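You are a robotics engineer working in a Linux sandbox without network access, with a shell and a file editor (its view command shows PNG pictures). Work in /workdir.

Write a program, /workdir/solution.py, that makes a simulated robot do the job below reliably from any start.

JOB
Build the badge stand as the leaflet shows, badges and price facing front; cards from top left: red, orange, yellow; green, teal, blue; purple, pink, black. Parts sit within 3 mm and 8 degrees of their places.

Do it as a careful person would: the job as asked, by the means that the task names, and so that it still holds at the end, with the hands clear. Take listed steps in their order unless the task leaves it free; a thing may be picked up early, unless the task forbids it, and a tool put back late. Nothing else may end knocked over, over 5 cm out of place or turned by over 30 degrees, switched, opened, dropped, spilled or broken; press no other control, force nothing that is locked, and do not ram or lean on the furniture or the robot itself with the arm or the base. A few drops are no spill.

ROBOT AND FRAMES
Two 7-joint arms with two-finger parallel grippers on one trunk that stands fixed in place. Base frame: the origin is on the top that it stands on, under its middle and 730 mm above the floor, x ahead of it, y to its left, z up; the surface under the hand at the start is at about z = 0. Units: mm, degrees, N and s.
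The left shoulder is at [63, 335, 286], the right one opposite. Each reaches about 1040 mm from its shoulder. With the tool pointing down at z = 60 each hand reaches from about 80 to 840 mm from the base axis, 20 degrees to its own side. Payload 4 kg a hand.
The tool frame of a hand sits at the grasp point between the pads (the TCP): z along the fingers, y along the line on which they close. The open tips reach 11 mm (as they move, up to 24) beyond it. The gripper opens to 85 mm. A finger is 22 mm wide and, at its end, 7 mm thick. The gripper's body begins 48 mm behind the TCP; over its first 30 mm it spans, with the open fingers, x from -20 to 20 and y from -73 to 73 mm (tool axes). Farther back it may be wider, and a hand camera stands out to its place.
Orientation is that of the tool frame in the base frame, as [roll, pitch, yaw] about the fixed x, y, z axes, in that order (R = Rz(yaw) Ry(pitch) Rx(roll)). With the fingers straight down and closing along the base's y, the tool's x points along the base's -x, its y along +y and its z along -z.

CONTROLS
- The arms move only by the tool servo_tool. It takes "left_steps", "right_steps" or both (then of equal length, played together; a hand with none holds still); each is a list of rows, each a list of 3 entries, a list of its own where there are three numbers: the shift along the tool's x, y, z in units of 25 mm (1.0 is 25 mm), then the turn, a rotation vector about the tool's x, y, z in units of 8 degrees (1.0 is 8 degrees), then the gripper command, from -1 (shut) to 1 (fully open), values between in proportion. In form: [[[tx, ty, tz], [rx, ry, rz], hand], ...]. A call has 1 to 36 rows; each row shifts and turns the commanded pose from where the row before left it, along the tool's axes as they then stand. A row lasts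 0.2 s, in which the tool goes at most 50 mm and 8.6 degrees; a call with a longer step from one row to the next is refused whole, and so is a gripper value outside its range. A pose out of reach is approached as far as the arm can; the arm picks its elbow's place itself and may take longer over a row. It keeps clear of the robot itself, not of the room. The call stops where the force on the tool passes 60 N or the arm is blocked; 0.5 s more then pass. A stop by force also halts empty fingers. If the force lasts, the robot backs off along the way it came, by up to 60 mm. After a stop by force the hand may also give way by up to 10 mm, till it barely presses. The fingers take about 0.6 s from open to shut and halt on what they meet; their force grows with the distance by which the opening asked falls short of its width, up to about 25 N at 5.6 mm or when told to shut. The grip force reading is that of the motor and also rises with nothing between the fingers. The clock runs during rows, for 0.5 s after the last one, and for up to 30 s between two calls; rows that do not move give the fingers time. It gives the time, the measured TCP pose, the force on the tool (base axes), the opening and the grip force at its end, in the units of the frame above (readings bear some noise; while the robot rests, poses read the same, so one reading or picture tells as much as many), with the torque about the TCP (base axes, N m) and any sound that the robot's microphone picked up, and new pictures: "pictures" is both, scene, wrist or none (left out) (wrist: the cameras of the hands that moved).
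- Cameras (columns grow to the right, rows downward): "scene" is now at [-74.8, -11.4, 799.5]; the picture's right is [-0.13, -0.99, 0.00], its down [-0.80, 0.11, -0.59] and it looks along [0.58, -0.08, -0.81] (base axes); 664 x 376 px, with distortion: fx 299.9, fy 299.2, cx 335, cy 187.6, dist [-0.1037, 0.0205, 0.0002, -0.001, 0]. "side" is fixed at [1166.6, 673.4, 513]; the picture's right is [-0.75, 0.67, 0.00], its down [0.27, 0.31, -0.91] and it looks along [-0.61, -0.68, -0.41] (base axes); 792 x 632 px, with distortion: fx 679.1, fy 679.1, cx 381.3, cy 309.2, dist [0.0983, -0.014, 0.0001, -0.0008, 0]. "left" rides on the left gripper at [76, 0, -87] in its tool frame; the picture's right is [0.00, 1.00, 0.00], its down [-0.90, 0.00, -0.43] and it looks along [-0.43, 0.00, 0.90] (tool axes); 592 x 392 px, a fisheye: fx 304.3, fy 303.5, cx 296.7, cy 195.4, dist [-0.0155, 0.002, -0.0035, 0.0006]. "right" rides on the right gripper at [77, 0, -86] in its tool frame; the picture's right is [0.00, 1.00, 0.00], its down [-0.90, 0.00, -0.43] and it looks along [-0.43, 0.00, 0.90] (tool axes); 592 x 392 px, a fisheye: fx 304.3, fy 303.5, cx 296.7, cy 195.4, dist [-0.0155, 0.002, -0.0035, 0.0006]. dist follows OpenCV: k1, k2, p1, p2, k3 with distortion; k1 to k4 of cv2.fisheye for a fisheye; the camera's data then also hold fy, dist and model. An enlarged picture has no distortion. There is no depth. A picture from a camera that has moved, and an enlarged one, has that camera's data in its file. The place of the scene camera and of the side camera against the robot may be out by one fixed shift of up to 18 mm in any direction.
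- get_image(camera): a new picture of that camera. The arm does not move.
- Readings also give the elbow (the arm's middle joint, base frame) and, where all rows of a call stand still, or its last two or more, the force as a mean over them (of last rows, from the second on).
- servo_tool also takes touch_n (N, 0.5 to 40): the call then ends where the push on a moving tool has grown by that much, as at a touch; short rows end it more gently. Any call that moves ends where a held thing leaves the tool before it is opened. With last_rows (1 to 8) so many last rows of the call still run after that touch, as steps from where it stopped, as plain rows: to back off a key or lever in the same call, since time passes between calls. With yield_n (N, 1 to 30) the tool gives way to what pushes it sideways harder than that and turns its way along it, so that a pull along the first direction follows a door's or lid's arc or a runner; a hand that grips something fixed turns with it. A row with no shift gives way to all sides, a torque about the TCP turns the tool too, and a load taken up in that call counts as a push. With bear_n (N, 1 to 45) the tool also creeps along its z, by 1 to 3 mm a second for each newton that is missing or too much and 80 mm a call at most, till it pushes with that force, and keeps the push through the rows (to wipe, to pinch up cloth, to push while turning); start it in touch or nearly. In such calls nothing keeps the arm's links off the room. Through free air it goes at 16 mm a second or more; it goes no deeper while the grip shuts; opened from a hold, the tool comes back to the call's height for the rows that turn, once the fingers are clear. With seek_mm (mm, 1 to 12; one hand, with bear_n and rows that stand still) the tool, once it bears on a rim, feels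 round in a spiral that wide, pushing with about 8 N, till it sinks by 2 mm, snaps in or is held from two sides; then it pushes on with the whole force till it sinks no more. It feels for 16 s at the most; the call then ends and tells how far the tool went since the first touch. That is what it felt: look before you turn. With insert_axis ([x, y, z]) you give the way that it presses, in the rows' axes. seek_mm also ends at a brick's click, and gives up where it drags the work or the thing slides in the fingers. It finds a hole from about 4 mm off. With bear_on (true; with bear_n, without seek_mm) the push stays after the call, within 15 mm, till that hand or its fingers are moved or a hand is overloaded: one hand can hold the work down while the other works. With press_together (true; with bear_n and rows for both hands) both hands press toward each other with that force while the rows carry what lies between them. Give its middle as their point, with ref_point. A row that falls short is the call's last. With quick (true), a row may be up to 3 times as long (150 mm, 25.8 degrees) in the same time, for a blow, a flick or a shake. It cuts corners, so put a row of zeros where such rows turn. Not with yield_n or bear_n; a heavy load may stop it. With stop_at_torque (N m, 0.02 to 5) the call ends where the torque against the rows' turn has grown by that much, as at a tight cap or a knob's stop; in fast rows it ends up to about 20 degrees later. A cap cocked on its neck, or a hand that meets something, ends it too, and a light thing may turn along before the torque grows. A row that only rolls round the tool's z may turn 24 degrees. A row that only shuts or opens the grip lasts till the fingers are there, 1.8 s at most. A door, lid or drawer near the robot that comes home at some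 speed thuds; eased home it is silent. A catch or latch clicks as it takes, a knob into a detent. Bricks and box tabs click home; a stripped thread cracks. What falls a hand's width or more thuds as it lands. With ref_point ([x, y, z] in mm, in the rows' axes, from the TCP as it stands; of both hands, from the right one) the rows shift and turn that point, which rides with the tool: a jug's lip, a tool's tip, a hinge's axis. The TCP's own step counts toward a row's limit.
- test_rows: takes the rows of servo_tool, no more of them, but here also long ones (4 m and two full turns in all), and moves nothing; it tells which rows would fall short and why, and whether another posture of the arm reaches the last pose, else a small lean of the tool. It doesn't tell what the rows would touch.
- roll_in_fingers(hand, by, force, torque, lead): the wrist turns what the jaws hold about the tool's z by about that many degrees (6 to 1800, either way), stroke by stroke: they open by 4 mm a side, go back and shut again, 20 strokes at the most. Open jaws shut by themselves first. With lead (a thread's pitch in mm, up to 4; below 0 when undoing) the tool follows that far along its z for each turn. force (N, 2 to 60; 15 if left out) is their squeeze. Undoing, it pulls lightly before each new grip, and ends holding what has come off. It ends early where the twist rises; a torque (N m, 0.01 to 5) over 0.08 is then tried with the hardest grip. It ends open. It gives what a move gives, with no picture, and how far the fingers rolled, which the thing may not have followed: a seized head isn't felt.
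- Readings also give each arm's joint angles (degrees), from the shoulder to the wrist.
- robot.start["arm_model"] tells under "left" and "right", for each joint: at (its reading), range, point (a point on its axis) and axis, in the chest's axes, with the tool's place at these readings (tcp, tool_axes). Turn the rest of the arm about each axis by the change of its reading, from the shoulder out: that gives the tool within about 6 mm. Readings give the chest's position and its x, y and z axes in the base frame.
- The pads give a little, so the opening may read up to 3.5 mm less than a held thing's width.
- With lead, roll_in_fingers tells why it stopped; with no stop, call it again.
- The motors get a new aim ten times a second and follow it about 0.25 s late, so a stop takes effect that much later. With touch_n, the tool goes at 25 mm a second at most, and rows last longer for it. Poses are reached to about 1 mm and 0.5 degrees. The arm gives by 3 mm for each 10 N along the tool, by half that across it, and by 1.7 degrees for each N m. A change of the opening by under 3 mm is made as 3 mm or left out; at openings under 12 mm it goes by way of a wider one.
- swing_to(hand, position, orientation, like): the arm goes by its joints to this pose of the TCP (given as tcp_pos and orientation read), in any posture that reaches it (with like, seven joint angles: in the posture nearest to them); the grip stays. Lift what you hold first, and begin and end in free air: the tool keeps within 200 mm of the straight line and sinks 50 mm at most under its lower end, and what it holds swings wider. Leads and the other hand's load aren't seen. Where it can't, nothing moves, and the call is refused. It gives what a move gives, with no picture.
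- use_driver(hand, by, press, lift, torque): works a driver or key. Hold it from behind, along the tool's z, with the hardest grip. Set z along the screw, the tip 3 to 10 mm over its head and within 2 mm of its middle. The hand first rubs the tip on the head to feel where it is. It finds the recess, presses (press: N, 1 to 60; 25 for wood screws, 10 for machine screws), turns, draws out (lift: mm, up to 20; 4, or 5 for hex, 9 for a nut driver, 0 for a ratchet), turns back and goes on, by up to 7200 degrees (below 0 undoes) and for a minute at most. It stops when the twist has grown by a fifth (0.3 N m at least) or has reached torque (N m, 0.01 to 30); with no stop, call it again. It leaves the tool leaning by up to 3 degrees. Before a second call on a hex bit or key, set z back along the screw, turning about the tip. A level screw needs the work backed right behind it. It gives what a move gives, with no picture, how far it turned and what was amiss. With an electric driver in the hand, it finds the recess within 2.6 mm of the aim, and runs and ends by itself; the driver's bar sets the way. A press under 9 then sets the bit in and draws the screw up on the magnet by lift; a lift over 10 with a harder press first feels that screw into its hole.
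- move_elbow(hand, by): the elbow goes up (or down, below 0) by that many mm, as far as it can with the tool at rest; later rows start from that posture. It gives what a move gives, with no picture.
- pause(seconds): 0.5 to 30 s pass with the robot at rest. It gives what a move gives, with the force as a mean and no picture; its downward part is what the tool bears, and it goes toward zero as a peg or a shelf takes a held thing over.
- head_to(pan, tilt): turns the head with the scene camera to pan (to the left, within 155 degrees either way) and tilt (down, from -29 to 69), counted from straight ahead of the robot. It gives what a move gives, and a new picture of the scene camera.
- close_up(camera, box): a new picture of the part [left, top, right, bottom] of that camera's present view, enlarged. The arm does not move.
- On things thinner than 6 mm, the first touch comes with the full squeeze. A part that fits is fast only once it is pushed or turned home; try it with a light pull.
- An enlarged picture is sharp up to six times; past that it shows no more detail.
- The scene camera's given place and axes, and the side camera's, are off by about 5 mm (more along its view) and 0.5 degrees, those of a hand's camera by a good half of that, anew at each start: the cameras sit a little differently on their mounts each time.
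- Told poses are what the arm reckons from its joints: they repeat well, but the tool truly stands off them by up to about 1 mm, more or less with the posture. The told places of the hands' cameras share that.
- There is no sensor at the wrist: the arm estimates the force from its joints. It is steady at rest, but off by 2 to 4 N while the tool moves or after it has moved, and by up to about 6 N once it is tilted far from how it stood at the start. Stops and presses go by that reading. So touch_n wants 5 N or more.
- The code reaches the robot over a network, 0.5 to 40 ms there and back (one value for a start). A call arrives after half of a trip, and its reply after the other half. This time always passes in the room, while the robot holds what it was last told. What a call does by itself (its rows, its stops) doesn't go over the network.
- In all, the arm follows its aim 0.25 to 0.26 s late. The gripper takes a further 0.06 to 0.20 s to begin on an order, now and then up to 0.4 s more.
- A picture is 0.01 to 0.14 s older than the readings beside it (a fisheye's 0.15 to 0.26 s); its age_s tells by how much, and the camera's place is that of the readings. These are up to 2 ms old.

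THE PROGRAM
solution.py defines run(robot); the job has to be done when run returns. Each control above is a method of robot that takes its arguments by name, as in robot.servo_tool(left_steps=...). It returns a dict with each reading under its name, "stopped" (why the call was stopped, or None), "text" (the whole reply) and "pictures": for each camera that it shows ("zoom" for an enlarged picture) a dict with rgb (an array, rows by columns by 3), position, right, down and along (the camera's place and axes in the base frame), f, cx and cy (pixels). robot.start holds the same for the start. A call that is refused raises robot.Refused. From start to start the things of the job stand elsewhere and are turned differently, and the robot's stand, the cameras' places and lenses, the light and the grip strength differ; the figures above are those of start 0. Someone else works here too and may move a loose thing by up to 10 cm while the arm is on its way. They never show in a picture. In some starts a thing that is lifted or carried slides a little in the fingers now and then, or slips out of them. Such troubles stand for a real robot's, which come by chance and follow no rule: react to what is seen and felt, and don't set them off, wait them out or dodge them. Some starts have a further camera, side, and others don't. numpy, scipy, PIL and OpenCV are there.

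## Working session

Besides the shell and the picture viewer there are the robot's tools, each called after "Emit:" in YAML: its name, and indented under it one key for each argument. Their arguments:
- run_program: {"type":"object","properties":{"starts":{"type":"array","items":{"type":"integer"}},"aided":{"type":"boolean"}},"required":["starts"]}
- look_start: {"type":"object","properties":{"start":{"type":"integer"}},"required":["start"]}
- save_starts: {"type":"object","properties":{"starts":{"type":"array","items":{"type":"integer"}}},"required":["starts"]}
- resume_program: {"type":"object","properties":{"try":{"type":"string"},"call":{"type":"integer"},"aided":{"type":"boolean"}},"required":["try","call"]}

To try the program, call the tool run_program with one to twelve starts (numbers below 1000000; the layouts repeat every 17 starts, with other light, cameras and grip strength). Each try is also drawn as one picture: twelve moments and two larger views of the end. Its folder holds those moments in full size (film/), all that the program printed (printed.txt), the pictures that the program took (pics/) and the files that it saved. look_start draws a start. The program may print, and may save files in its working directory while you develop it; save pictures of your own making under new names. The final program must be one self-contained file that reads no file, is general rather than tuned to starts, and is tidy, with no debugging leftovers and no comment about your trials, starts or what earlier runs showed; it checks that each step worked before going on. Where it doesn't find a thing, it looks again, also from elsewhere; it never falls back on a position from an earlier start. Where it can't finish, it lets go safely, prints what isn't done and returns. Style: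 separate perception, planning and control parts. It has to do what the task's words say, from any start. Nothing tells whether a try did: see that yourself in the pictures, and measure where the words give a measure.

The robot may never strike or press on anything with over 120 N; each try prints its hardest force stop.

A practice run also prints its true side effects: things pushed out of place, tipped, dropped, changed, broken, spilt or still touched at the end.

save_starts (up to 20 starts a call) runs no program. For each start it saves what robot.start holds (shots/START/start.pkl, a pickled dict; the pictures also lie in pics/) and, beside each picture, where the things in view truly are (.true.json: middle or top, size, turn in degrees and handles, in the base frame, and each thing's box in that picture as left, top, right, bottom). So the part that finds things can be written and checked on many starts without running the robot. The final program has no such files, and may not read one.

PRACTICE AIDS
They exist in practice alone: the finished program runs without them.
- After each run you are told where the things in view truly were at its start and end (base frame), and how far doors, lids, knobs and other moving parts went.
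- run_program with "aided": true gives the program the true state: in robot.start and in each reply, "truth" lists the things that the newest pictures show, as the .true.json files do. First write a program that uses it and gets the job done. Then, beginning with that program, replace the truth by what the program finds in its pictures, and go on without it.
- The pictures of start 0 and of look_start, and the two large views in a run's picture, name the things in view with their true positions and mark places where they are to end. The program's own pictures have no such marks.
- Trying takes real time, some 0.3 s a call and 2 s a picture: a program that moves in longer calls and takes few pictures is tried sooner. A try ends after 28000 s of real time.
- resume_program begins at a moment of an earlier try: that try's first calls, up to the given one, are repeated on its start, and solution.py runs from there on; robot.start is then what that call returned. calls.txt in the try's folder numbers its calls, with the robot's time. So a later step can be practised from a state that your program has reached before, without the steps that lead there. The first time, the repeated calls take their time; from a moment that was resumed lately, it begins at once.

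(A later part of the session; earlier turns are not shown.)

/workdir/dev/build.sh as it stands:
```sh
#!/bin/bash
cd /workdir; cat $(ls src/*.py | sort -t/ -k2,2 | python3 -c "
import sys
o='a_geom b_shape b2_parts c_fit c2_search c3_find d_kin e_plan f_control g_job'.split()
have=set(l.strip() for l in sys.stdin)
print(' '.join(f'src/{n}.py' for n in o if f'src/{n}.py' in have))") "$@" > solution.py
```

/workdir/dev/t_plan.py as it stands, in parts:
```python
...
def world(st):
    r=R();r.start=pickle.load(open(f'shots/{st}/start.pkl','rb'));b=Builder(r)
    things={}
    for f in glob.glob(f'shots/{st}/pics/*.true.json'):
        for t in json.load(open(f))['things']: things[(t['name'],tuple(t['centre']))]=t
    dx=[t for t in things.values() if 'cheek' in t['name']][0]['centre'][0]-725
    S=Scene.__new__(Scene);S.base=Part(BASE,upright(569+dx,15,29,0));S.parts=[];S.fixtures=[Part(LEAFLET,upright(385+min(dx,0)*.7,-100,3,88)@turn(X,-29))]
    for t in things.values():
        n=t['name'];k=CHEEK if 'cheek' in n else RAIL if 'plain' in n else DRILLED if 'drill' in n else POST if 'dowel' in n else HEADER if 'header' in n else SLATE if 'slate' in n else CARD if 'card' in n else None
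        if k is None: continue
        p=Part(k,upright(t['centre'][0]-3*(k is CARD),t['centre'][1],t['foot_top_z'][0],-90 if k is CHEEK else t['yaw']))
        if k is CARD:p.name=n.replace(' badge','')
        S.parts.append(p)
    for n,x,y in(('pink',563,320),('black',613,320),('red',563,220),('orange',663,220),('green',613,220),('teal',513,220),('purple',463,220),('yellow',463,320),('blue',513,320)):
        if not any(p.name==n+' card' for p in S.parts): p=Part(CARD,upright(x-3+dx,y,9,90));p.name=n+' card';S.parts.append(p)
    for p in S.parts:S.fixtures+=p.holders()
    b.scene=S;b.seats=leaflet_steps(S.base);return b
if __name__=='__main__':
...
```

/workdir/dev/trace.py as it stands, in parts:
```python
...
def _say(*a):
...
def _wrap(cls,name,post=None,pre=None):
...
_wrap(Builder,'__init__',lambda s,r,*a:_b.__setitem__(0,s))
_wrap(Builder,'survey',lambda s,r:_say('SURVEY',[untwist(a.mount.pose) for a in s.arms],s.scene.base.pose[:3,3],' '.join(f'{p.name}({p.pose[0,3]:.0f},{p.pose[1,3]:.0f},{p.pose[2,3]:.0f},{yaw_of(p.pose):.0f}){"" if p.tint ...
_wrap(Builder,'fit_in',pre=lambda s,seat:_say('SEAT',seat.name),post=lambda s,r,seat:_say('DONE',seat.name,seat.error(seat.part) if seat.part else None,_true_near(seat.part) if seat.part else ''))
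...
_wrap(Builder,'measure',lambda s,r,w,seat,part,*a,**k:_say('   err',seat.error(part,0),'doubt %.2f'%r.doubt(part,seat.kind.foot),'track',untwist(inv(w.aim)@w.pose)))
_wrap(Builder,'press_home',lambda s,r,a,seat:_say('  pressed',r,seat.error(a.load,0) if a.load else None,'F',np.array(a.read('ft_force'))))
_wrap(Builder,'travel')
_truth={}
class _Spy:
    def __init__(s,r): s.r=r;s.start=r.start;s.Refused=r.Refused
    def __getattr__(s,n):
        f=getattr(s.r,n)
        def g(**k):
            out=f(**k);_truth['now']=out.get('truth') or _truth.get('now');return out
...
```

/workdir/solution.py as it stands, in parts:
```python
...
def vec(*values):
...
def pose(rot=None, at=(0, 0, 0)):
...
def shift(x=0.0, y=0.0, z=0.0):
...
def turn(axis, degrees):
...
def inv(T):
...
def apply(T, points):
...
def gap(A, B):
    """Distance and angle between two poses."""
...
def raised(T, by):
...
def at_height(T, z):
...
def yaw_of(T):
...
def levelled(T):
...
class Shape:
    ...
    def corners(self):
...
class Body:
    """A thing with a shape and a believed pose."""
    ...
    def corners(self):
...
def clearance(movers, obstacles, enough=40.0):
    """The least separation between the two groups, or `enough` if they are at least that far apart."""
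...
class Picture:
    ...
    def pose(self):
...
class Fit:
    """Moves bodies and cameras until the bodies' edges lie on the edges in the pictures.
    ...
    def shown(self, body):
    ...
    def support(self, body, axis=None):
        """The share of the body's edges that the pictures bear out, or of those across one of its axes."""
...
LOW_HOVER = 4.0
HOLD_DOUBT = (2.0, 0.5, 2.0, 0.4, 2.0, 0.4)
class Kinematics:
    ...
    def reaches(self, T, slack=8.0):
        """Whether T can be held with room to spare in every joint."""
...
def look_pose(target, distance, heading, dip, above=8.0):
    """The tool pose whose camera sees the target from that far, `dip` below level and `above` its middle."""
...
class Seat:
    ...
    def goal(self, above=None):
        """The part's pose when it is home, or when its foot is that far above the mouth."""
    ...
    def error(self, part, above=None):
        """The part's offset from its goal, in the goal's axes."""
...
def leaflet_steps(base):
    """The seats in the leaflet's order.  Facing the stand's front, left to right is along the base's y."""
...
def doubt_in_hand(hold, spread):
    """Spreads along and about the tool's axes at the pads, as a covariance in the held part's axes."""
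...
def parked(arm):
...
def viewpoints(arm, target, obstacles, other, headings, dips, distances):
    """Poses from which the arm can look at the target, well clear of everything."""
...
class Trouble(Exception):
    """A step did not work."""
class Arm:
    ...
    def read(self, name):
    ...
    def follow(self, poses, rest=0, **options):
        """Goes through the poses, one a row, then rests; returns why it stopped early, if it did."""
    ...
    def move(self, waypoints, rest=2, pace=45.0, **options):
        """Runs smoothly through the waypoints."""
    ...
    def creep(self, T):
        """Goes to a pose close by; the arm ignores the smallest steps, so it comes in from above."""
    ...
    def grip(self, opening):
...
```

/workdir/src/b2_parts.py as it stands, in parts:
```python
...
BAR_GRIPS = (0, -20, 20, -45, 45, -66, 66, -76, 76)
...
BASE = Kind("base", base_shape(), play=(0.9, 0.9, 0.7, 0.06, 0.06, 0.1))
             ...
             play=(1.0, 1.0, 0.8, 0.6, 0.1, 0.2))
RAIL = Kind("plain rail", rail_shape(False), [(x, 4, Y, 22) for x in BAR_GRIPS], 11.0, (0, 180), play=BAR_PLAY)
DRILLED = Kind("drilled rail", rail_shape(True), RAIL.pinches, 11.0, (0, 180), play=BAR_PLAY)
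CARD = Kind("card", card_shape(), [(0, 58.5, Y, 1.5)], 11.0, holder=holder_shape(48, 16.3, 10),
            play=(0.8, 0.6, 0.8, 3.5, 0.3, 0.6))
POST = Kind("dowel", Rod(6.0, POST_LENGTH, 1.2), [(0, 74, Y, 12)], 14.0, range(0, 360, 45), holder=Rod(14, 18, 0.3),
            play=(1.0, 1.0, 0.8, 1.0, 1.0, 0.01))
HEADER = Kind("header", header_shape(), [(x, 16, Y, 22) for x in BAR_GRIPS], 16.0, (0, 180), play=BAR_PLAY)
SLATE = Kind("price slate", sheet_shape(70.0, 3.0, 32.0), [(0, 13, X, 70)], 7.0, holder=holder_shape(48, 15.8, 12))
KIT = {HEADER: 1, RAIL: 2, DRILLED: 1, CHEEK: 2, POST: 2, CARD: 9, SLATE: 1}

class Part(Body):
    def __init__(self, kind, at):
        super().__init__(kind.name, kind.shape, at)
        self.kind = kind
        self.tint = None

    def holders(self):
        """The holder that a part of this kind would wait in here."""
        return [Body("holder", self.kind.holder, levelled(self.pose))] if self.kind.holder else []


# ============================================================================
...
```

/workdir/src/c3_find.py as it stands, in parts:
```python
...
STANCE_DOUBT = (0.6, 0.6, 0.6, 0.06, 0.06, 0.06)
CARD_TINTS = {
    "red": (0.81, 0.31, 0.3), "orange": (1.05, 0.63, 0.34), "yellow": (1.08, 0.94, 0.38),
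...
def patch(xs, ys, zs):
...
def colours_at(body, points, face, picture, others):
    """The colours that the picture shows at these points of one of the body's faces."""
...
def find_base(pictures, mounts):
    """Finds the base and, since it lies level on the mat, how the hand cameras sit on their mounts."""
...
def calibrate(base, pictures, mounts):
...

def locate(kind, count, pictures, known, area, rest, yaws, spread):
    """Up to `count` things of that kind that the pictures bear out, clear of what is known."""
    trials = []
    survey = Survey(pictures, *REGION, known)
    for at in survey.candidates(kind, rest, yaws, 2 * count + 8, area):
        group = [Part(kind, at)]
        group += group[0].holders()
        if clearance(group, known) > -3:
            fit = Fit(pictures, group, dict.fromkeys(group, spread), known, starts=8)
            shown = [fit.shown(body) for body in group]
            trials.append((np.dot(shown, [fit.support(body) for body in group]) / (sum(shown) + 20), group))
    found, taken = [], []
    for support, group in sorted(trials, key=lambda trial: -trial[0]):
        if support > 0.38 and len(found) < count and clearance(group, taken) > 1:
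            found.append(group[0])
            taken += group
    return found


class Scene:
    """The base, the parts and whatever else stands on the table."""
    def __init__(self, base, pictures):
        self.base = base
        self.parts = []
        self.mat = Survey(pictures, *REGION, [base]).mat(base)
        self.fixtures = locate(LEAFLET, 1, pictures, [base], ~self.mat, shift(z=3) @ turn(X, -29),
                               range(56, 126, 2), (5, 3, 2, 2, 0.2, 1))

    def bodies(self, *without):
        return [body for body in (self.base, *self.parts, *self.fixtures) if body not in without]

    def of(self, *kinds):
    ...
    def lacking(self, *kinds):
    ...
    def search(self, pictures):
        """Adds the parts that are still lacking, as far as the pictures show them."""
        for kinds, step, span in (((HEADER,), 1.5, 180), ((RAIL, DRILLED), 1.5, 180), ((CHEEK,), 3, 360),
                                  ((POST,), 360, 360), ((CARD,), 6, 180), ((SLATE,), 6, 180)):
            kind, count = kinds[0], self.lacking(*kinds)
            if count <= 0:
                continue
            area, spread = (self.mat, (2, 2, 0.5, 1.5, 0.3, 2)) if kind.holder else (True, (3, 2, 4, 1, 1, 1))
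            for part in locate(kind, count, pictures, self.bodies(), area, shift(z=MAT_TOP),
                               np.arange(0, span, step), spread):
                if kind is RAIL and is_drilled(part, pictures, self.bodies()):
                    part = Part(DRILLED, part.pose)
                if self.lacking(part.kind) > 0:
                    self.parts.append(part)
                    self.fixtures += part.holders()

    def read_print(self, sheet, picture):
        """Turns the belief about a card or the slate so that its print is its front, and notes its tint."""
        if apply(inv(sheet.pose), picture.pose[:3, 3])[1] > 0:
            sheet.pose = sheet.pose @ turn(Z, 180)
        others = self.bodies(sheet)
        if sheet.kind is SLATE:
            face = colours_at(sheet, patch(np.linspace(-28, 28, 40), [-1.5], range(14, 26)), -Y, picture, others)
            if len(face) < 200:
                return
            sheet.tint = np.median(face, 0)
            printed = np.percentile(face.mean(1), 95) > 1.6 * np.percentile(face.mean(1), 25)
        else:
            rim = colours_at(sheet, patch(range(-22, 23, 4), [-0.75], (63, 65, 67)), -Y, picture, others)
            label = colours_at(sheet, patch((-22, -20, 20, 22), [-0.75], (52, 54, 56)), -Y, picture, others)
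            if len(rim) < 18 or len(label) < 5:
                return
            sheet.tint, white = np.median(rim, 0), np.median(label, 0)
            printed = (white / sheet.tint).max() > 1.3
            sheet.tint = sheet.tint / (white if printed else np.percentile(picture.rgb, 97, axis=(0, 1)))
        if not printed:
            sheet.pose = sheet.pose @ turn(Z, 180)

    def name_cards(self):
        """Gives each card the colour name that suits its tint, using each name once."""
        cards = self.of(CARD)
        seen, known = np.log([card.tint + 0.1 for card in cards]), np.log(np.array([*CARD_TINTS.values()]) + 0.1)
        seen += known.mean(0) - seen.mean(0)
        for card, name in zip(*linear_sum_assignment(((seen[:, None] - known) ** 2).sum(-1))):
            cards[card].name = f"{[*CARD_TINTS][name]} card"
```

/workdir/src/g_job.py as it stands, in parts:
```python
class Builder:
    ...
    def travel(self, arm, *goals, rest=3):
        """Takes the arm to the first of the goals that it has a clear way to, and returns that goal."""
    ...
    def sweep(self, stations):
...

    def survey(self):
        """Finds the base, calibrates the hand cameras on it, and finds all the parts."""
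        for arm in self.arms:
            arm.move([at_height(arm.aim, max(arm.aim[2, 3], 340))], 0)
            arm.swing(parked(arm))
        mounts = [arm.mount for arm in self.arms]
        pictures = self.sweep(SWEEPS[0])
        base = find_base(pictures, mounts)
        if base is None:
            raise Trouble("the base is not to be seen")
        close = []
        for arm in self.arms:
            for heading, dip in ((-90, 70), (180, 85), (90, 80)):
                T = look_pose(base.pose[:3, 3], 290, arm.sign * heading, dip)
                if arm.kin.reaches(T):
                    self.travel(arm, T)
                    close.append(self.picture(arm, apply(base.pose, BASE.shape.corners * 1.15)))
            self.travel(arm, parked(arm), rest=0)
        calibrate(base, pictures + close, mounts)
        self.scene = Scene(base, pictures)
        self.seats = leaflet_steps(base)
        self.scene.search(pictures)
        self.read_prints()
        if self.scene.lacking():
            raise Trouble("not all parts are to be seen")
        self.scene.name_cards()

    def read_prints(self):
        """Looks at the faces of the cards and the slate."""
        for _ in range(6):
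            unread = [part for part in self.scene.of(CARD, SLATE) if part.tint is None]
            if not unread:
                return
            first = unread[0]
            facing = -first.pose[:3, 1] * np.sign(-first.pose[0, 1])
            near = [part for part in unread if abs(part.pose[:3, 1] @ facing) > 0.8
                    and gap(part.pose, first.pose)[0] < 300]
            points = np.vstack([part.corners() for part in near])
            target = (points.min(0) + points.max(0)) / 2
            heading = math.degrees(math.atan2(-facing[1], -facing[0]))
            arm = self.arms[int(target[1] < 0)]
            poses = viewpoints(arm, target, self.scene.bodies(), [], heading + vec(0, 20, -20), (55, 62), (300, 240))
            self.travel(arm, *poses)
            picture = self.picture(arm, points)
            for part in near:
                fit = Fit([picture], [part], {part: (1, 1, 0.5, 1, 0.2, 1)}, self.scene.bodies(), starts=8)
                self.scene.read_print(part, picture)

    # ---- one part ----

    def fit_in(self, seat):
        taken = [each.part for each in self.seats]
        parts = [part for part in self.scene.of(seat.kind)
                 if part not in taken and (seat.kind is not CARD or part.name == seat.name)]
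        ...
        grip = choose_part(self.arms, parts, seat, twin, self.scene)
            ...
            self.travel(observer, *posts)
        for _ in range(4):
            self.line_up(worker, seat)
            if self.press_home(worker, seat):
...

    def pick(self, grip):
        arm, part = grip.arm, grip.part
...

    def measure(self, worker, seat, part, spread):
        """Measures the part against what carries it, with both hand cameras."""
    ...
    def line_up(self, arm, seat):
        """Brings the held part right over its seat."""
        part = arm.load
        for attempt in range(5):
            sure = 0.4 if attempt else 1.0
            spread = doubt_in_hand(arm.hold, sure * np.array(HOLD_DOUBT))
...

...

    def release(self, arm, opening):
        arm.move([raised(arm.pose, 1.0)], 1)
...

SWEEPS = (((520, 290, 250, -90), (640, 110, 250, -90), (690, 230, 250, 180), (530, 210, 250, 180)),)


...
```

```bash
cd /workdir && python3 - <<'E'
p='src/b2_parts.py';s=open(p).read()
s=s.replace("[(0, 74, Y, 12)], 14.0","[(0, 74, Y, 12)], 11.0").replace("for x in BAR_GRIPS], 16.0","for x in BAR_GRIPS], 11.0").replace("[(0, 13, X, 70)], 7.0","[(0, 14, X, 70)], 11.0")
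old=s[s.index("class Part(Body):"):s.index("# ====",s.index("class Part(Body):"))]
new='''class Part(Body):
    """A part of the kit, with the holder that it waits in, if it has one."""

    def __init__(self, kind, at):
        super().__init__(kind.name, kind.shape, at)
        self.kind = kind
        self.holders = [Body("holder", kind.holder, levelled(at))] if kind.holder else []
        self.tint = None


'''
s=s.replace(old,new);open(p,'w').write(s)

p='src/c3_find.py';s=open(p).read()
s=s.replace('''def locate(kind, count, pictures, known, area, rest, yaws, spread):
    """Up to `count` things of that kind that the pictures bear out, clear of what is known."""
''','''def locate(kind, count, pictures, known, area, rest, yaws, spread):
    """Up to `count` things of that kind that the pictures bear out, clear of what is known."""
''')
s=s.replace('''        group += group[0].holders()
        if clearance(group, known) > -3:''','''        group += group[0].holders
        if clearance(group, known) > (2 if kind.holder else -3):''')
s=s.replace('''        self.parts = []
        self.mat =''','''        self.parts = []
        self.mistaken = []
        self.mat =''')
s=s.replace('''        return [body for body in (self.base, *self.parts, *self.fixtures) if body not in without]
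''','''        holders = [holder for part in self.parts for holder in part.holders]
        return [body for body in (self.base, *self.parts, *holders, *self.fixtures) if body not in without]
''')
s=s.replace('''            for part in locate(kind, count, pictures, self.bodies(), area,''','''            known = self.bodies() + [part for part in self.mistaken if part.kind is kind]
            for part in locate(kind, count, pictures, known, area,''')
s=s.replace('''                    self.fixtures += part.holders()
''','')
old=s[s.index("    def read_print(self"):s.index("    def name_cards")]
new='''    def inspect(self, sheet, picture):
        """Takes a close look at a card or the slate: whether it is one, which way its print faces, and its tint."""
        if apply(inv(sheet.pose), picture.pose[:3, 3])[1] > 0:
            sheet.pose = sheet.pose @ turn(Z, 180)
        others = self.bodies(sheet)
        fit = Fit([picture], [sheet, *sheet.holders], dict.fromkeys([sheet, *sheet.holders], LOOSE_IN_HOLDER), others)
        if fit.shown(sheet) > 25 and fit.support(sheet) < 0.35:
            self.parts.remove(sheet)
            self.mistaken.append(sheet)
            return
        width, front, top = np.abs(sheet.shape.corners[:8]).max(0)
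        rim = colours_at(sheet, patch(np.linspace(6 - width, width - 6, 12), [-front], top - vec(2.5, 3.5, 4.5)),
                         -Y, picture, others)
        face = colours_at(sheet, patch(np.linspace(6 - width, width - 6, 45), [-front], top - np.arange(7, 22)),
                          -Y, picture, others)
        if len(rim) < 30 or len(face) < 550:
            return
        tint = np.median(rim, 0)
        lighter = (face / tint).max(1)
        white = np.median(face[lighter >= np.percentile(lighter, 88)], 0)
        if (white / tint).max() < 1.22:
            sheet.pose = sheet.pose @ turn(Z, 180)
            white = np.percentile(picture.rgb, 97, axis=(0, 1))
        sheet.tint = tint / white

'''
s=s.replace(old,new)
s=s.replace("(self.mat, (2, 2, 0.5, 1.5, 0.3, 2))","(self.mat, LOOSE_IN_HOLDER)")
s=s.replace("CARD_TINTS = {","LOOSE_IN_HOLDER = (2, 2, 0.5, 1.5, 0.3, 2)\nCARD_TINTS = {")
open(p,'w').write(s)

p='src/g_job.py';s=open(p).read()
old=s[s.index("    def survey(self)"):s.index("    # ---- one part")]
new='''    def survey(self):
        """Finds the base and all the parts, looking again from elsewhere for what is lacking."""
        for arm in self.arms:
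            arm.move([at_height(arm.aim, max(arm.aim[2, 3], 340))], 0)
            arm.swing(parked(arm))
        pictures = []
        for stations in SWEEPS:
            pictures += self.sweep(stations)
            self.scene = self.scene or self.set_scene(pictures)
            for _ in range(3 if self.scene else 0):
                self.scene.search(pictures)
                complete = not self.scene.lacking()
                self.inspect_sheets()
                if not self.scene.lacking():
                    self.scene.name_cards()
                    return
                if not complete:
                    break
        raise Trouble("not all parts are to be seen")

    def set_scene(self, pictures):
        """Finds the base and calibrates the hand cameras on it."""
        mounts = [arm.mount for arm in self.arms]
        base = find_base(pictures, mounts)
        if base is None:
            return None
        close = []
        for arm in self.arms:
            for heading, dip in ((-90, 70), (180, 85), (90, 80)):
                T = look_pose(base.pose[:3, 3], 290, arm.sign * heading, dip)
                if arm.kin.reaches(T):
                    self.travel(arm, T)
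                    close.append(self.picture(arm, apply(base.pose, BASE.shape.corners * 1.15)))
            self.travel(arm, parked(arm), rest=0)
        calibrate(base, pictures + close, mounts)
        self.seats = leaflet_steps(base)
        return Scene(base, pictures)

    def inspect_sheets(self):
        """Looks at the faces of the cards and the slate, and gives up those that can't be made out."""
        for sheet in self.scene.of(CARD, SLATE):
            for swing in (0, 25, -25, 180):
                unread = [part for part in self.scene.of(CARD, SLATE) if part.tint is None]
                if sheet not in unread:
                    break
                toward = sheet.pose[:3, 1] * np.sign(-sheet.pose[0, 1])
                near = [part for part in unread if gap(part.pose, sheet.pose)[0] < (120 if swing == 0 else 1)]
                points = np.vstack([part.corners() for part in near])
                target = (points.min(0) + points.max(0)) / 2
                heading = math.degrees(math.atan2(toward[1], toward[0])) + swing
                arm = self.arms[int(target[1] < 0)]
                poses = list(viewpoints(arm, target, self.scene.bodies(), [], heading + vec(0, 15, -15, 180),
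                                        (52, 62), (280, 220)))
                if poses:
                    self.travel(arm, *poses)
                    picture = self.picture(arm, points)
                    for part in near:
                        self.scene.inspect(part, picture)
            if sheet in self.scene.parts and sheet.tint is None:
                self.scene.parts.remove(sheet)

'''
s=s.replace(old,new)
old=s[s.index("        for _ in range(4):\n            self.line_up"):s.index("    def pick(self")]
new='''        for attempt in range(8):
            self.line_up(worker, seat)
            if self.press_home(worker, seat, attempt):
                break
            worker.move([raised(worker.pose, LOW_HOVER + 3 - seat.error(part, 0)[2])], 3, pace=4)
        else:
            raise Trouble(f"the {seat.name} does not go in")
        self.release(worker, grip.opening)
        part.pose = seat.goal()
        self.measure(worker, seat, part, seat.kind.play)
        part.pose = part.pose @ turn(Z, -seat.turn)
        seat.part, seat.turn = part, 0

'''
s=s.replace(old,new)
old=s[s.index("        for attempt in range(5):\n            sure"):s.index("    def release(self")]
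new='''        for attempt in range(4):
            sure = 0.4 if attempt else 1.0
            self.measure(arm, seat, part, doubt_in_hand(arm.hold, sure * np.array(HOLD_DOUBT)))
            arm.hold = inv(arm.pose) @ part.pose
            miss = apply(inv(seat.goal(0)) @ part.pose, seat.kind.foot) - seat.kind.foot
            if attempt and np.abs(miss[:, :2]).max() < 1.0 and np.ptp(miss[:, 2]) < 1.5:
                return
            arm.creep(seat.goal(LOW_HOVER) @ inv(arm.hold))

    def press_home(self, arm, seat, attempt):
        """Lowers the part into its seat, on later attempts feeling about for the mouth; tells whether it is home."""
        part, back, depth = arm.load, inv(arm.hold), seat.kind.depth
        entry = [seat.goal(h) for h in (2.4, 1.2, 0, -1, -2, -3)]
        if attempt:
            entry[2:5] = [seat.goal(0.6 - 0.16 * i) @ turn(Z, 68.75 * i + 40 * attempt) @ shift(y=1.2 * (i % 2))
                          @ turn(Z, -68.75 * i - 40 * attempt) for i in range(21)]
        arm.follow([T @ back for T in entry], 2, touch_n=8 if attempt else 6)
        if seat.error(part, 0)[2] > -1.8:
            return False
        for touch in (6, 10):
            heights = np.arange(-depth - 0.2, seat.error(part, 0)[2] - 0.5, 1.5)[::-1]
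            arm.follow([seat.goal(h) @ back for h in heights], 2, touch_n=touch)
            if seat.error(part)[2] < 1.2:
                return True
        return seat.error(part)[2] < 4

'''
s=s.replace(old,new)
s=s.replace("(530, 210, 250, 180)),)","(530, 210, 250, 180)),\n          ((420, 330, 270, -45), (650, 380, 230, -135), (420, 100, 330, -90), (720, 60, 200, 135)))")
open(p,'w').write(s)
p='dev/t_plan.py';s=open(p).read()
s=s.replace("    for p in S.parts:S.fixtures+=p.holders()\n","");open(p,'w').write(s)
p='dev/trace.py';s=open(p).read()
s=s.replace("_wrap(Builder,'press_home',lambda s,r,a,seat:_say('  pressed',r,","_wrap(Builder,'press_home',lambda s,r,a,seat,n:_say('  pressed',n,r,")
s=s.replace("_truth={}\n","""_truth={}
def _dump_search(s,pics):
    _pickle.dump(dict(base=s.base.pose,pics=[dict(data=p.data,stance=p.stance.pose.copy(),mount=p.mount.pose.copy(),screens=[(x.shape.boxes,x.pose) for x in p.screens]) for p in pics]),open('search.pkl','wb'))
_wrap(Scene,'search',lambda s,r,pics:_say('SEARCH lacking',s.lacking(),len(pics)),_dump_search)
_wrap(Scene,'inspect',lambda s,r,p,pic:_say('   inspect',p.name,p.pose[:2,3],round(yaw_of(p.pose)),p.tint,'' if p in s.parts else 'MISTAKEN'))
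""")
s=s.replace("""{"" if p.tint is None else p.tint}""","")
open(p,'w').write(s)
E
dev/build.sh dev/trace.py; python3 -c "import ast;ast.parse(open('solution.py').read())"
```

```text
(no output)
```

Emit:
run_program:
  starts: [0,1,2,3,4,5,7,13,14,15]
  aided: true

```text
start 0: the program ran to its end; ended at 373 s after 181 calls; force stops 0; side effects: none; picture: runs/010_start0/film.png
truly, at the start (base frame, mm): stepped cheek middle [725.0, -45.0, 57.0], turned 90.0 degrees; stepped cheek middle [725.0, 125.0, 57.0], turned 90.0 degrees; plain rail middle [575.0, -157.0, 20.0], turned 180.0 degrees; plain rail middle [575.0, -267.0, 20.0], turned 180.0 degrees; drilled rail middle [575.0, -212.0, 20.0], turned 180.0 degrees; dowel post middle [725.0, 255.0, 61.0], turned 90.0 degrees; dowel post middle [725.0, 325.0, 61.0], turned 90.0 degrees; header sign middle [575.0, -322.0, 30.0], turned 180.0 degrees; price slate middle [660.0, 320.0, 25.0], turned 90.0 degrees; red badge card middle [563.0, 220.0, 44.0], turned 90.0 degrees; orange badge card middle [663.0, 220.0, 44.0], turned 90.0 degrees; yellow badge card middle [463.0, 320.0, 44.0], turned 90.0 degrees; green badge card middle [613.0, 220.0, 44.0], turned 90.0 degrees; teal badge card middle [513.0, 220.0, 44.0], turned 90.0 degrees; blue badge card middle [513.0, 320.0, 44.0], turned 90.0 degrees; purple badge card middle [463.0, 220.0, 44.0], turned 90.0 degrees
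truly, at the end (base frame, mm): stepped cheek middle [560.0, -83.0, 66.0], turned -180.0 degrees; stepped cheek middle [560.0, 113.0, 66.0], turned 180.0 degrees; plain rail middle [561.0, 14.0, 83.0], turned 90.0 degrees; plain rail middle [606.0, 14.0, 53.0], turned -90.0 degrees; drilled rail middle [514.0, 15.0, 113.0], turned 90.0 degrees; dowel post middle [725.0, 255.0, 61.0], turned 90.0 degrees; dowel post middle [725.0, 325.0, 61.0], turned 90.0 degrees; header sign middle [575.0, -322.0, 30.0], turned 180.0 degrees; price slate middle [660.0, 320.0, 25.0], turned 90.0 degrees; red badge card middle [520.0, -47.0, 148.0], turned 90.0 degrees; orange badge card middle [677.0, 209.0, 20.0], turned 93.0 degrees; yellow badge card middle [464.0, 320.0, 44.0], turned 90.0 degrees; green badge card middle [614.0, 220.0, 44.0], turned 90.0 degrees; teal badge card middle [514.0, 220.0, 44.0], turned 90.0 degrees; blue badge card middle [514.0, 320.0, 44.0], turned 90.0 degrees; purple badge card middle [464.0, 220.0, 44.0], turned 90.0 degrees
the left arm did not arrive

start 1: the program ran to its end; ended at 720 s after 412 calls; force stops 0; side effects: none; picture: runs/010_start1/film.png
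truly, at the start (base frame, mm): stepped cheek middle [725.0, -45.0, 57.0], turned 90.0 degrees; stepped cheek middle [725.0, 125.0, 57.0], turned 90.0 degrees; plain rail middle [575.0, -157.0, 20.0], turned 180.0 degrees; plain rail middle [575.0, -267.0, 20.0], turned 180.0 degrees; drilled rail middle [575.0, -212.0, 20.0], turned 180.0 degrees; dowel post middle [725.0, 255.0, 61.0], turned 90.0 degrees; dowel post middle [725.0, 325.0, 61.0], turned 90.0 degrees; header sign middle [575.0, -322.0, 30.0], turned 180.0 degrees; price slate middle [660.0, 320.0, 25.0], turned 90.0 degrees; red badge card middle [563.0, 220.0, 44.0], turned 90.0 degrees; orange badge card middle [663.0, 220.0, 44.0], turned 90.0 degrees; yellow badge card middle [463.0, 320.0, 44.0], turned 90.0 degrees; green badge card middle [613.0, 220.0, 44.0], turned 90.0 degrees; teal badge card middle [513.0, 220.0, 44.0], turned 90.0 degrees; blue badge card middle [513.0, 320.0, 44.0], turned 90.0 degrees; purple badge card middle [463.0, 220.0, 44.0], turned 90.0 degrees
truly, at the end (base frame, mm): stepped cheek middle [560.0, -83.0, 66.0], turned 180.0 degrees; stepped cheek middle [560.0, 113.0, 66.0], turned 180.0 degrees; plain rail middle [560.0, 15.0, 83.0], turned -90.0 degrees; plain rail middle [606.0, 15.0, 53.0], turned 90.0 degrees; drilled rail middle [514.0, 15.0, 113.0], turned 90.0 degrees; dowel post middle [515.0, 129.0, 160.0], turned 88.0 degrees; dowel post middle [514.0, -99.0, 160.0], turned 90.0 degrees; header sign middle [428.0, 93.0, 19.0], turned -81.0 degrees; price slate middle [645.0, 15.0, 36.0], turned 90.0 degrees; red badge card middle [520.0, -46.0, 148.0], turned 90.0 degrees; orange badge card middle [520.0, 15.0, 148.0], turned 90.0 degrees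; yellow badge card middle [520.0, 78.0, 148.0], turned 90.0 degrees; green badge card middle [566.0, -47.0, 118.0], turned 90.0 degrees; teal badge card middle [566.0, 14.0, 118.0], turned 90.0 degrees; blue badge card middle [566.0, 76.0, 118.0], turned 90.0 degrees; purple badge card middle [612.0, -47.0, 88.0], turned 90.0 degrees

start 2: the program ran to its end; ended at 261 s after 109 calls; force stops 0; side effects: wb rail0 is still touched; picture: runs/010_start2/film.png
truly, at the start (base frame, mm): stepped cheek middle [725.0, -45.0, 57.0], turned 90.0 degrees; stepped cheek middle [725.0, 125.0, 57.0], turned 90.0 degrees; plain rail middle [575.0, -157.0, 20.0], turned 180.0 degrees; plain rail middle [575.0, -267.0, 20.0], turned 180.0 degrees; drilled rail middle [575.0, -212.0, 20.0], turned 180.0 degrees; dowel post middle [725.0, 255.0, 61.0], turned 90.0 degrees; dowel post middle [725.0, 325.0, 61.0], turned 90.0 degrees; header sign middle [575.0, -322.0, 30.0], turned 180.0 degrees; price slate middle [660.0, 320.0, 25.0], turned 90.0 degrees; red badge card middle [563.0, 220.0, 44.0], turned 90.0 degrees; orange badge card middle [663.0, 220.0, 44.0], turned 90.0 degrees; yellow badge card middle [463.0, 320.0, 44.0], turned 90.0 degrees; green badge card middle [613.0, 220.0, 44.0], turned 90.0 degrees; teal badge card middle [513.0, 220.0, 44.0], turned 90.0 degrees; blue badge card middle [513.0, 320.0, 44.0], turned 90.0 degrees; purple badge card middle [463.0, 220.0, 44.0], turned 90.0 degrees
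truly, at the end (base frame, mm): stepped cheek middle [560.0, -83.0, 66.0], turned 180.0 degrees; stepped cheek middle [560.0, 113.0, 66.0], turned 180.0 degrees; plain rail middle [628.0, -140.0, 20.0], turned 180.0 degrees; plain rail middle [606.0, 15.0, 53.0], turned -90.0 degrees; drilled rail middle [575.0, -212.0, 20.0], turned 180.0 degrees; dowel post middle [725.0, 255.0, 61.0], turned 90.0 degrees; dowel post middle [725.0, 325.0, 61.0], turned 90.0 degrees; header sign middle [575.0, -322.0, 30.0], turned 180.0 degrees; price slate middle [660.0, 320.0, 25.0], turned 90.0 degrees; red badge card middle [564.0, 220.0, 44.0], turned 90.0 degrees; orange badge card middle [664.0, 220.0, 44.0], turned 90.0 degrees; yellow badge card middle [464.0, 320.0, 44.0], turned 90.0 degrees; green badge card middle [614.0, 220.0, 44.0], turned 90.0 degrees; teal badge card middle [514.0, 220.0, 44.0], turned 90.0 degrees; blue badge card middle [514.0, 320.0, 44.0], turned 90.0 degrees; purple badge card middle [464.0, 220.0, 44.0], turned 90.0 degrees
the fingers met something at the plain rail

start 3: the program ran to its end; ended at 246 s after 95 calls; force stops 0; side effects: none; picture: runs/010_start3/film.png
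truly, at the start (base frame, mm): stepped cheek middle [725.0, -45.0, 57.0], turned 90.0 degrees; stepped cheek middle [725.0, 125.0, 57.0], turned 90.0 degrees; plain rail middle [575.0, -157.0, 20.0], turned 180.0 degrees; plain rail middle [575.0, -267.0, 20.0], turned 180.0 degrees; drilled rail middle [575.0, -212.0, 20.0], turned 180.0 degrees; dowel post middle [725.0, 255.0, 61.0], turned 90.0 degrees; dowel post middle [725.0, 325.0, 61.0], turned 90.0 degrees; header sign middle [575.0, -322.0, 30.0], turned 180.0 degrees; price slate middle [660.0, 320.0, 25.0], turned 90.0 degrees; red badge card middle [563.0, 220.0, 44.0], turned 90.0 degrees; orange badge card middle [663.0, 220.0, 44.0], turned 90.0 degrees; yellow badge card middle [463.0, 320.0, 44.0], turned 90.0 degrees; green badge card middle [613.0, 220.0, 44.0], turned 90.0 degrees; teal badge card middle [513.0, 220.0, 44.0], turned 90.0 degrees; blue badge card middle [513.0, 320.0, 44.0], turned 90.0 degrees; purple badge card middle [463.0, 220.0, 44.0], turned 90.0 degrees
truly, at the end (base frame, mm): stepped cheek middle [561.0, -83.0, 66.0], turned 180.0 degrees; stepped cheek middle [560.0, 113.0, 66.0], turned -180.0 degrees; plain rail middle [575.0, -157.0, 20.0], turned 180.0 degrees; plain rail middle [651.0, -251.0, 20.0], turned -180.0 degrees; drilled rail middle [575.0, -212.0, 20.0], turned 180.0 degrees; dowel post middle [725.0, 255.0, 61.0], turned 90.0 degrees; dowel post middle [725.0, 325.0, 61.0], turned 90.0 degrees; header sign middle [575.0, -322.0, 30.0], turned 180.0 degrees; price slate middle [660.0, 320.0, 25.0], turned 90.0 degrees; red badge card middle [564.0, 220.0, 44.0], turned 90.0 degrees; orange badge card middle [664.0, 220.0, 44.0], turned 90.0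 degrees; yellow badge card middle [464.0, 320.0, 44.0], turned 90.0 degrees; green badge card middle [614.0, 220.0, 44.0], turned 90.0 degrees; teal badge card middle [514.0, 220.0, 44.0], turned 90.0 degrees; blue badge card middle [514.0, 320.0, 44.0], turned 90.0 degrees; purple badge card middle [464.0, 220.0, 44.0], turned 90.0 degrees
the fingers met something at the plain rail

start 4: the program ran to its end; ended at 480 s after 257 calls; force stops 0; side effects: none; picture: runs/010_start4/film.png
truly, at the start (base frame, mm): stepped cheek middle [725.0, -45.0, 57.0], turned 90.0 degrees; stepped cheek middle [725.0, 125.0, 57.0], turned 90.0 degrees; plain rail middle [575.0, -157.0, 20.0], turned 180.0 degrees; plain rail middle [575.0, -267.0, 20.0], turned 180.0 degrees; drilled rail middle [575.0, -212.0, 20.0], turned 180.0 degrees; dowel post middle [725.0, 255.0, 61.0], turned 90.0 degrees; dowel post middle [725.0, 325.0, 61.0], turned 90.0 degrees; header sign middle [639.0, -325.0, 30.0], turned 7.0 degrees; price slate middle [660.0, 320.0, 25.0], turned 90.0 degrees; red badge card middle [563.0, 220.0, 44.0], turned 90.0 degrees; orange badge card middle [663.0, 220.0, 44.0], turned 90.0 degrees; yellow badge card middle [463.0, 320.0, 44.0], turned 90.0 degrees; green badge card middle [613.0, 220.0, 44.0], turned 90.0 degrees; teal badge card middle [513.0, 220.0, 44.0], turned 90.0 degrees; blue badge card middle [513.0, 320.0, 44.0], turned 90.0 degrees; purple badge card middle [463.0, 220.0, 44.0], turned 90.0 degrees
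truly, at the end (base frame, mm): stepped cheek middle [559.0, -83.0, 66.0], turned -180.0 degrees; stepped cheek middle [560.0, 113.0, 66.0], turned -180.0 degrees; plain rail middle [560.0, 15.0, 83.0], turned 90.0 degrees; plain rail middle [605.0, 15.0, 53.0], turned -90.0 degrees; drilled rail middle [514.0, 15.0, 113.0], turned -90.0 degrees; dowel post middle [725.0, 255.0, 61.0], turned 90.0 degrees; dowel post middle [725.0, 325.0, 61.0], turned 90.0 degrees; header sign middle [639.0, -325.0, 30.0], turned 7.0 degrees; price slate middle [660.0, 320.0, 25.0], turned 90.0 degrees; red badge card middle [519.0, -46.0, 148.0], turned 90.0 degrees; orange badge card middle [520.0, 16.0, 148.0], turned 90.0 degrees; yellow badge card middle [520.0, 77.0, 148.0], turned 90.0 degrees; green badge card middle [565.0, -48.0, 118.0], turned 90.0 degrees; teal badge card middle [566.0, 15.0, 118.0], turned 90.0 degrees; blue badge card middle [514.0, 320.0, 44.0], turned 90.0 degrees; purple badge card middle [464.0, 220.0, 44.0], turned 90.0 degrees
the blue card does not come up

start 5: the program ran to its end; ended at 131 s after 37 calls; force stops 0; side effects: none; picture: runs/010_start5/film.png
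truly, at the start (base frame, mm): stepped cheek middle [725.0, -45.0, 57.0], turned 90.0 degrees; stepped cheek middle [725.0, 125.0, 57.0], turned 90.0 degrees; plain rail middle [575.0, -157.0, 20.0], turned 180.0 degrees; plain rail middle [575.0, -267.0, 20.0], turned 180.0 degrees; drilled rail middle [575.0, -212.0, 20.0], turned 180.0 degrees; dowel post middle [725.0, 255.0, 61.0], turned 90.0 degrees; dowel post middle [725.0, 325.0, 61.0], turned 90.0 degrees; header sign middle [575.0, -322.0, 30.0], turned 180.0 degrees; price slate middle [660.0, 320.0, 25.0], turned 90.0 degrees; red badge card middle [563.0, 220.0, 44.0], turned 90.0 degrees; orange badge card middle [663.0, 220.0, 44.0], turned 90.0 degrees; yellow badge card middle [463.0, 320.0, 44.0], turned 90.0 degrees; green badge card middle [613.0, 220.0, 44.0], turned 90.0 degrees; teal badge card middle [513.0, 220.0, 44.0], turned 90.0 degrees; blue badge card middle [513.0, 320.0, 44.0], turned 90.0 degrees; purple badge card middle [463.0, 220.0, 44.0], turned 90.0 degrees
truly, at the end (base frame, mm): stepped cheek middle [725.0, -45.0, 57.0], turned 90.0 degrees; stepped cheek middle [725.0, 125.0, 57.0], turned 90.0 degrees; plain rail middle [575.0, -157.0, 20.0], turned 180.0 degrees; plain rail middle [575.0, -267.0, 20.0], turned 180.0 degrees; drilled rail middle [575.0, -212.0, 20.0], turned 180.0 degrees; dowel post middle [725.0, 255.0, 61.0], turned 90.0 degrees; dowel post middle [725.0, 325.0, 61.0], turned 90.0 degrees; header sign middle [575.0, -322.0, 30.0], turned 180.0 degrees; price slate middle [660.0, 320.0, 25.0], turned 90.0 degrees; red badge card middle [563.0, 220.0, 44.0], turned 90.0 degrees; orange badge card middle [663.0, 220.0, 44.0], turned 90.0 degrees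; yellow badge card middle [463.0, 320.0, 44.0], turned 90.0 degrees; green badge card middle [613.0, 220.0, 44.0], turned 90.0 degrees; teal badge card middle [513.0, 220.0, 44.0], turned 90.0 degrees; blue badge card middle [513.0, 320.0, 44.0], turned 90.0 degrees; purple badge card middle [463.0, 220.0, 44.0], turned 90.0 degrees
the left arm did not arrive

start 7: the program ran to its end; ended at 713 s after 411 calls; force stops 0; side effects: none; picture: runs/010_start7/film.png
truly, at the start (base frame, mm): stepped cheek middle [725.0, -45.0, 57.0], turned 90.0 degrees; stepped cheek middle [725.0, 125.0, 57.0], turned 90.0 degrees; plain rail middle [448.0, 48.0, 20.0], turned 89.0 degrees; plain rail middle [612.0, -264.0, 20.0], turned 4.0 degrees; drilled rail middle [575.0, -212.0, 20.0], turned 180.0 degrees; dowel post middle [725.0, 255.0, 61.0], turned 90.0 degrees; dowel post middle [725.0, 325.0, 61.0], turned 90.0 degrees; header sign middle [575.0, -322.0, 30.0], turned 180.0 degrees; price slate middle [660.0, 320.0, 25.0], turned 90.0 degrees; red badge card middle [563.0, 220.0, 44.0], turned 90.0 degrees; orange badge card middle [663.0, 220.0, 44.0], turned 90.0 degrees; yellow badge card middle [463.0, 320.0, 44.0], turned 90.0 degrees; green badge card middle [613.0, 220.0, 44.0], turned 90.0 degrees; teal badge card middle [513.0, 220.0, 44.0], turned 90.0 degrees; blue badge card middle [513.0, 320.0, 44.0], turned 90.0 degrees; purple badge card middle [463.0, 220.0, 44.0], turned 90.0 degrees
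truly, at the end (base frame, mm): stepped cheek middle [561.0, -83.0, 66.0], turned 180.0 degrees; stepped cheek middle [560.0, 113.0, 66.0], turned 180.0 degrees; plain rail middle [606.0, 14.0, 53.0], turned 90.0 degrees; plain rail middle [560.0, 15.0, 83.0], turned -90.0 degrees; drilled rail middle [515.0, 15.0, 113.0], turned 90.0 degrees; dowel post middle [514.0, 129.0, 160.0], turned 90.0 degrees; dowel post middle [515.0, -99.0, 160.0], turned 89.0 degrees; header sign middle [514.0, 15.0, 217.0], turned 90.0 degrees; price slate middle [645.0, 15.0, 36.0], turned 90.0 degrees; red badge card middle [520.0, -46.0, 148.0], turned 90.0 degrees; orange badge card middle [520.0, 15.0, 148.0], turned 90.0 degrees; yellow badge card middle [520.0, 77.0, 148.0], turned 90.0 degrees; green badge card middle [566.0, -48.0, 118.0], turned 90.0 degrees; teal badge card middle [566.0, 15.0, 118.0], turned 90.0 degrees; blue badge card middle [566.0, 77.0, 118.0], turned 90.0 degrees; purple badge card middle [612.0, -48.0, 88.0], turned 90.0 degrees

start 13: the program ran to its end; ended at 269 s after 114 calls; force stops 0; side effects: wb rail0 is still touched; picture: runs/010_start13/film.png
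truly, at the start (base frame, mm): stepped cheek middle [725.0, -45.0, 57.0], turned 90.0 degrees; stepped cheek middle [725.0, 125.0, 57.0], turned 90.0 degrees; plain rail middle [575.0, -157.0, 20.0], turned 180.0 degrees; plain rail middle [575.0, -267.0, 20.0], turned 180.0 degrees; drilled rail middle [575.0, -212.0, 20.0], turned 180.0 degrees; dowel post middle [725.0, 255.0, 61.0], turned 90.0 degrees; dowel post middle [725.0, 325.0, 61.0], turned 90.0 degrees; header sign middle [761.0, -144.0, 30.0], turned 91.0 degrees; price slate middle [660.0, 320.0, 25.0], turned 90.0 degrees; red badge card middle [563.0, 220.0, 44.0], turned 90.0 degrees; orange badge card middle [663.0, 220.0, 44.0], turned 90.0 degrees; yellow badge card middle [463.0, 320.0, 44.0], turned 90.0 degrees; green badge card middle [613.0, 220.0, 44.0], turned 90.0 degrees; teal badge card middle [513.0, 220.0, 44.0], turned 90.0 degrees; blue badge card middle [513.0, 320.0, 44.0], turned 90.0 degrees; purple badge card middle [463.0, 220.0, 44.0], turned 90.0 degrees
truly, at the end (base frame, mm): stepped cheek middle [559.0, -83.0, 66.0], turned 180.0 degrees; stepped cheek middle [560.0, 113.0, 66.0], turned 180.0 degrees; plain rail middle [559.0, -132.0, 20.0], turned 179.0 degrees; plain rail middle [605.0, 15.0, 53.0], turned -90.0 degrees; drilled rail middle [575.0, -212.0, 20.0], turned -180.0 degrees; dowel post middle [725.0, 255.0, 61.0], turned 90.0 degrees; dowel post middle [725.0, 325.0, 61.0], turned 90.0 degrees; header sign middle [761.0, -144.0, 30.0], turned 91.0 degrees; price slate middle [660.0, 320.0, 25.0], turned 90.0 degrees; red badge card middle [564.0, 220.0, 44.0], turned 90.0 degrees; orange badge card middle [664.0, 220.0, 44.0], turned 90.0 degrees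; yellow badge card middle [464.0, 320.0, 44.0], turned 90.0 degrees; green badge card middle [614.0, 220.0, 44.0], turned 90.0 degrees; teal badge card middle [514.0, 220.0, 44.0], turned 90.0 degrees; blue badge card middle [514.0, 320.0, 44.0], turned 90.0 degrees; purple badge card middle [464.0, 220.0, 44.0], turned 90.0 degrees
the fingers met something at the plain rail

start 14: the program ran to its end; ended at 240 s after 101 calls; force stops 0; side effects: wb rail0 is still touched; picture: runs/010_start14/film.png
truly, at the start (base frame, mm): stepped cheek middle [675.0, -45.0, 57.0], turned 90.0 degrees; stepped cheek middle [675.0, 125.0, 57.0], turned 90.0 degrees; plain rail middle [568.0, -155.0, 20.0], turned -178.0 degrees; plain rail middle [548.0, -253.0, 20.0], turned -178.0 degrees; drilled rail middle [525.0, -212.0, 20.0], turned 180.0 degrees; dowel post middle [675.0, 255.0, 61.0], turned 90.0 degrees; dowel post middle [675.0, 325.0, 61.0], turned 90.0 degrees; header sign middle [487.0, -352.0, 30.0], turned 0.0 degrees; price slate middle [610.0, 320.0, 25.0], turned 90.0 degrees; red badge card middle [513.0, 220.0, 44.0], turned 90.0 degrees; orange badge card middle [613.0, 220.0, 44.0], turned 90.0 degrees; yellow badge card middle [413.0, 320.0, 44.0], turned 90.0 degrees; green badge card middle [563.0, 220.0, 44.0], turned 90.0 degrees; teal badge card middle [463.0, 220.0, 44.0], turned 90.0 degrees; blue badge card middle [463.0, 320.0, 44.0], turned 90.0 degrees; purple badge card middle [413.0, 220.0, 44.0], turned 90.0 degrees
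truly, at the end (base frame, mm): stepped cheek middle [511.0, -83.0, 66.0], turned 180.0 degrees; stepped cheek middle [511.0, 113.0, 66.0], turned -180.0 degrees; plain rail middle [514.0, -170.0, 20.0], turned -179.0 degrees; plain rail middle [548.0, -253.0, 20.0], turned -178.0 degrees; drilled rail middle [525.0, -212.0, 20.0], turned -180.0 degrees; dowel post middle [675.0, 255.0, 61.0], turned 90.0 degrees; dowel post middle [675.0, 325.0, 61.0], turned 90.0 degrees; header sign middle [487.0, -352.0, 30.0], turned 0.0 degrees; price slate middle [610.0, 320.0, 25.0], turned 90.0 degrees; red badge card middle [514.0, 220.0, 44.0], turned 90.0 degrees; orange badge card middle [614.0, 220.0, 44.0], turned 90.0 degrees; yellow badge card middle [414.0, 320.0, 44.0], turned 90.0 degrees; green badge card middle [564.0, 220.0, 44.0], turned 90.0 degrees; teal badge card middle [464.0, 220.0, 44.0], turned 90.0 degrees; blue badge card middle [464.0, 320.0, 44.0], turned 90.0 degrees; purple badge card middle [414.0, 220.0, 44.0], turned 90.0 degrees
the fingers met something at the plain rail

start 15: the program ran to its end; ended at 719 s after 419 calls; force stops 0; side effects: none; picture: runs/010_start15/film.png
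truly, at the start (base frame, mm): stepped cheek middle [775.0, -45.0, 57.0], turned 90.0 degrees; stepped cheek middle [775.0, 125.0, 57.0], turned 90.0 degrees; plain rail middle [710.0, -366.0, 11.0], turned 0.0 degrees; plain rail middle [625.0, -267.0, 20.0], turned 180.0 degrees; drilled rail middle [625.0, -212.0, 20.0], turned 180.0 degrees; dowel post middle [775.0, 255.0, 61.0], turned 90.0 degrees; dowel post middle [775.0, 325.0, 61.0], turned 90.0 degrees; header sign middle [625.0, -322.0, 30.0], turned 180.0 degrees; price slate middle [710.0, 320.0, 25.0], turned 90.0 degrees; red badge card middle [613.0, 220.0, 44.0], turned 90.0 degrees; orange badge card middle [713.0, 220.0, 44.0], turned 90.0 degrees; yellow badge card middle [513.0, 320.0, 44.0], turned 90.0 degrees; green badge card middle [663.0, 220.0, 44.0], turned 90.0 degrees; teal badge card middle [563.0, 220.0, 44.0], turned 90.0 degrees; blue badge card middle [563.0, 320.0, 44.0], turned 90.0 degrees; purple badge card middle [513.0, 220.0, 44.0], turned 90.0 degrees
truly, at the end (base frame, mm): stepped cheek middle [611.0, -83.0, 66.0], turned -180.0 degrees; stepped cheek middle [610.0, 113.0, 66.0], turned 180.0 degrees; plain rail middle [656.0, 15.0, 53.0], turned -90.0 degrees; plain rail middle [610.0, 15.0, 83.0], turned 90.0 degrees; drilled rail middle [564.0, 15.0, 113.0], turned 91.0 degrees; dowel post middle [563.0, 129.0, 160.0], turned 91.0 degrees; dowel post middle [566.0, -98.0, 160.0], turned 80.0 degrees; header sign middle [564.0, 15.0, 217.0], turned 91.0 degrees; price slate middle [695.0, 15.0, 36.0], turned 90.0 degrees; red badge card middle [570.0, -46.0, 148.0], turned 91.0 degrees; orange badge card middle [570.0, 15.0, 148.0], turned 91.0 degrees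; yellow badge card middle [569.0, 77.0, 148.0], turned 91.0 degrees; green badge card middle [616.0, -47.0, 118.0], turned 90.0 degrees; teal badge card middle [616.0, 15.0, 118.0], turned 90.0 degrees; blue badge card middle [616.0, 78.0, 118.0], turned 90.0 degrees; purple badge card middle [662.0, -47.0, 88.0], turned 90.0 degrees
```

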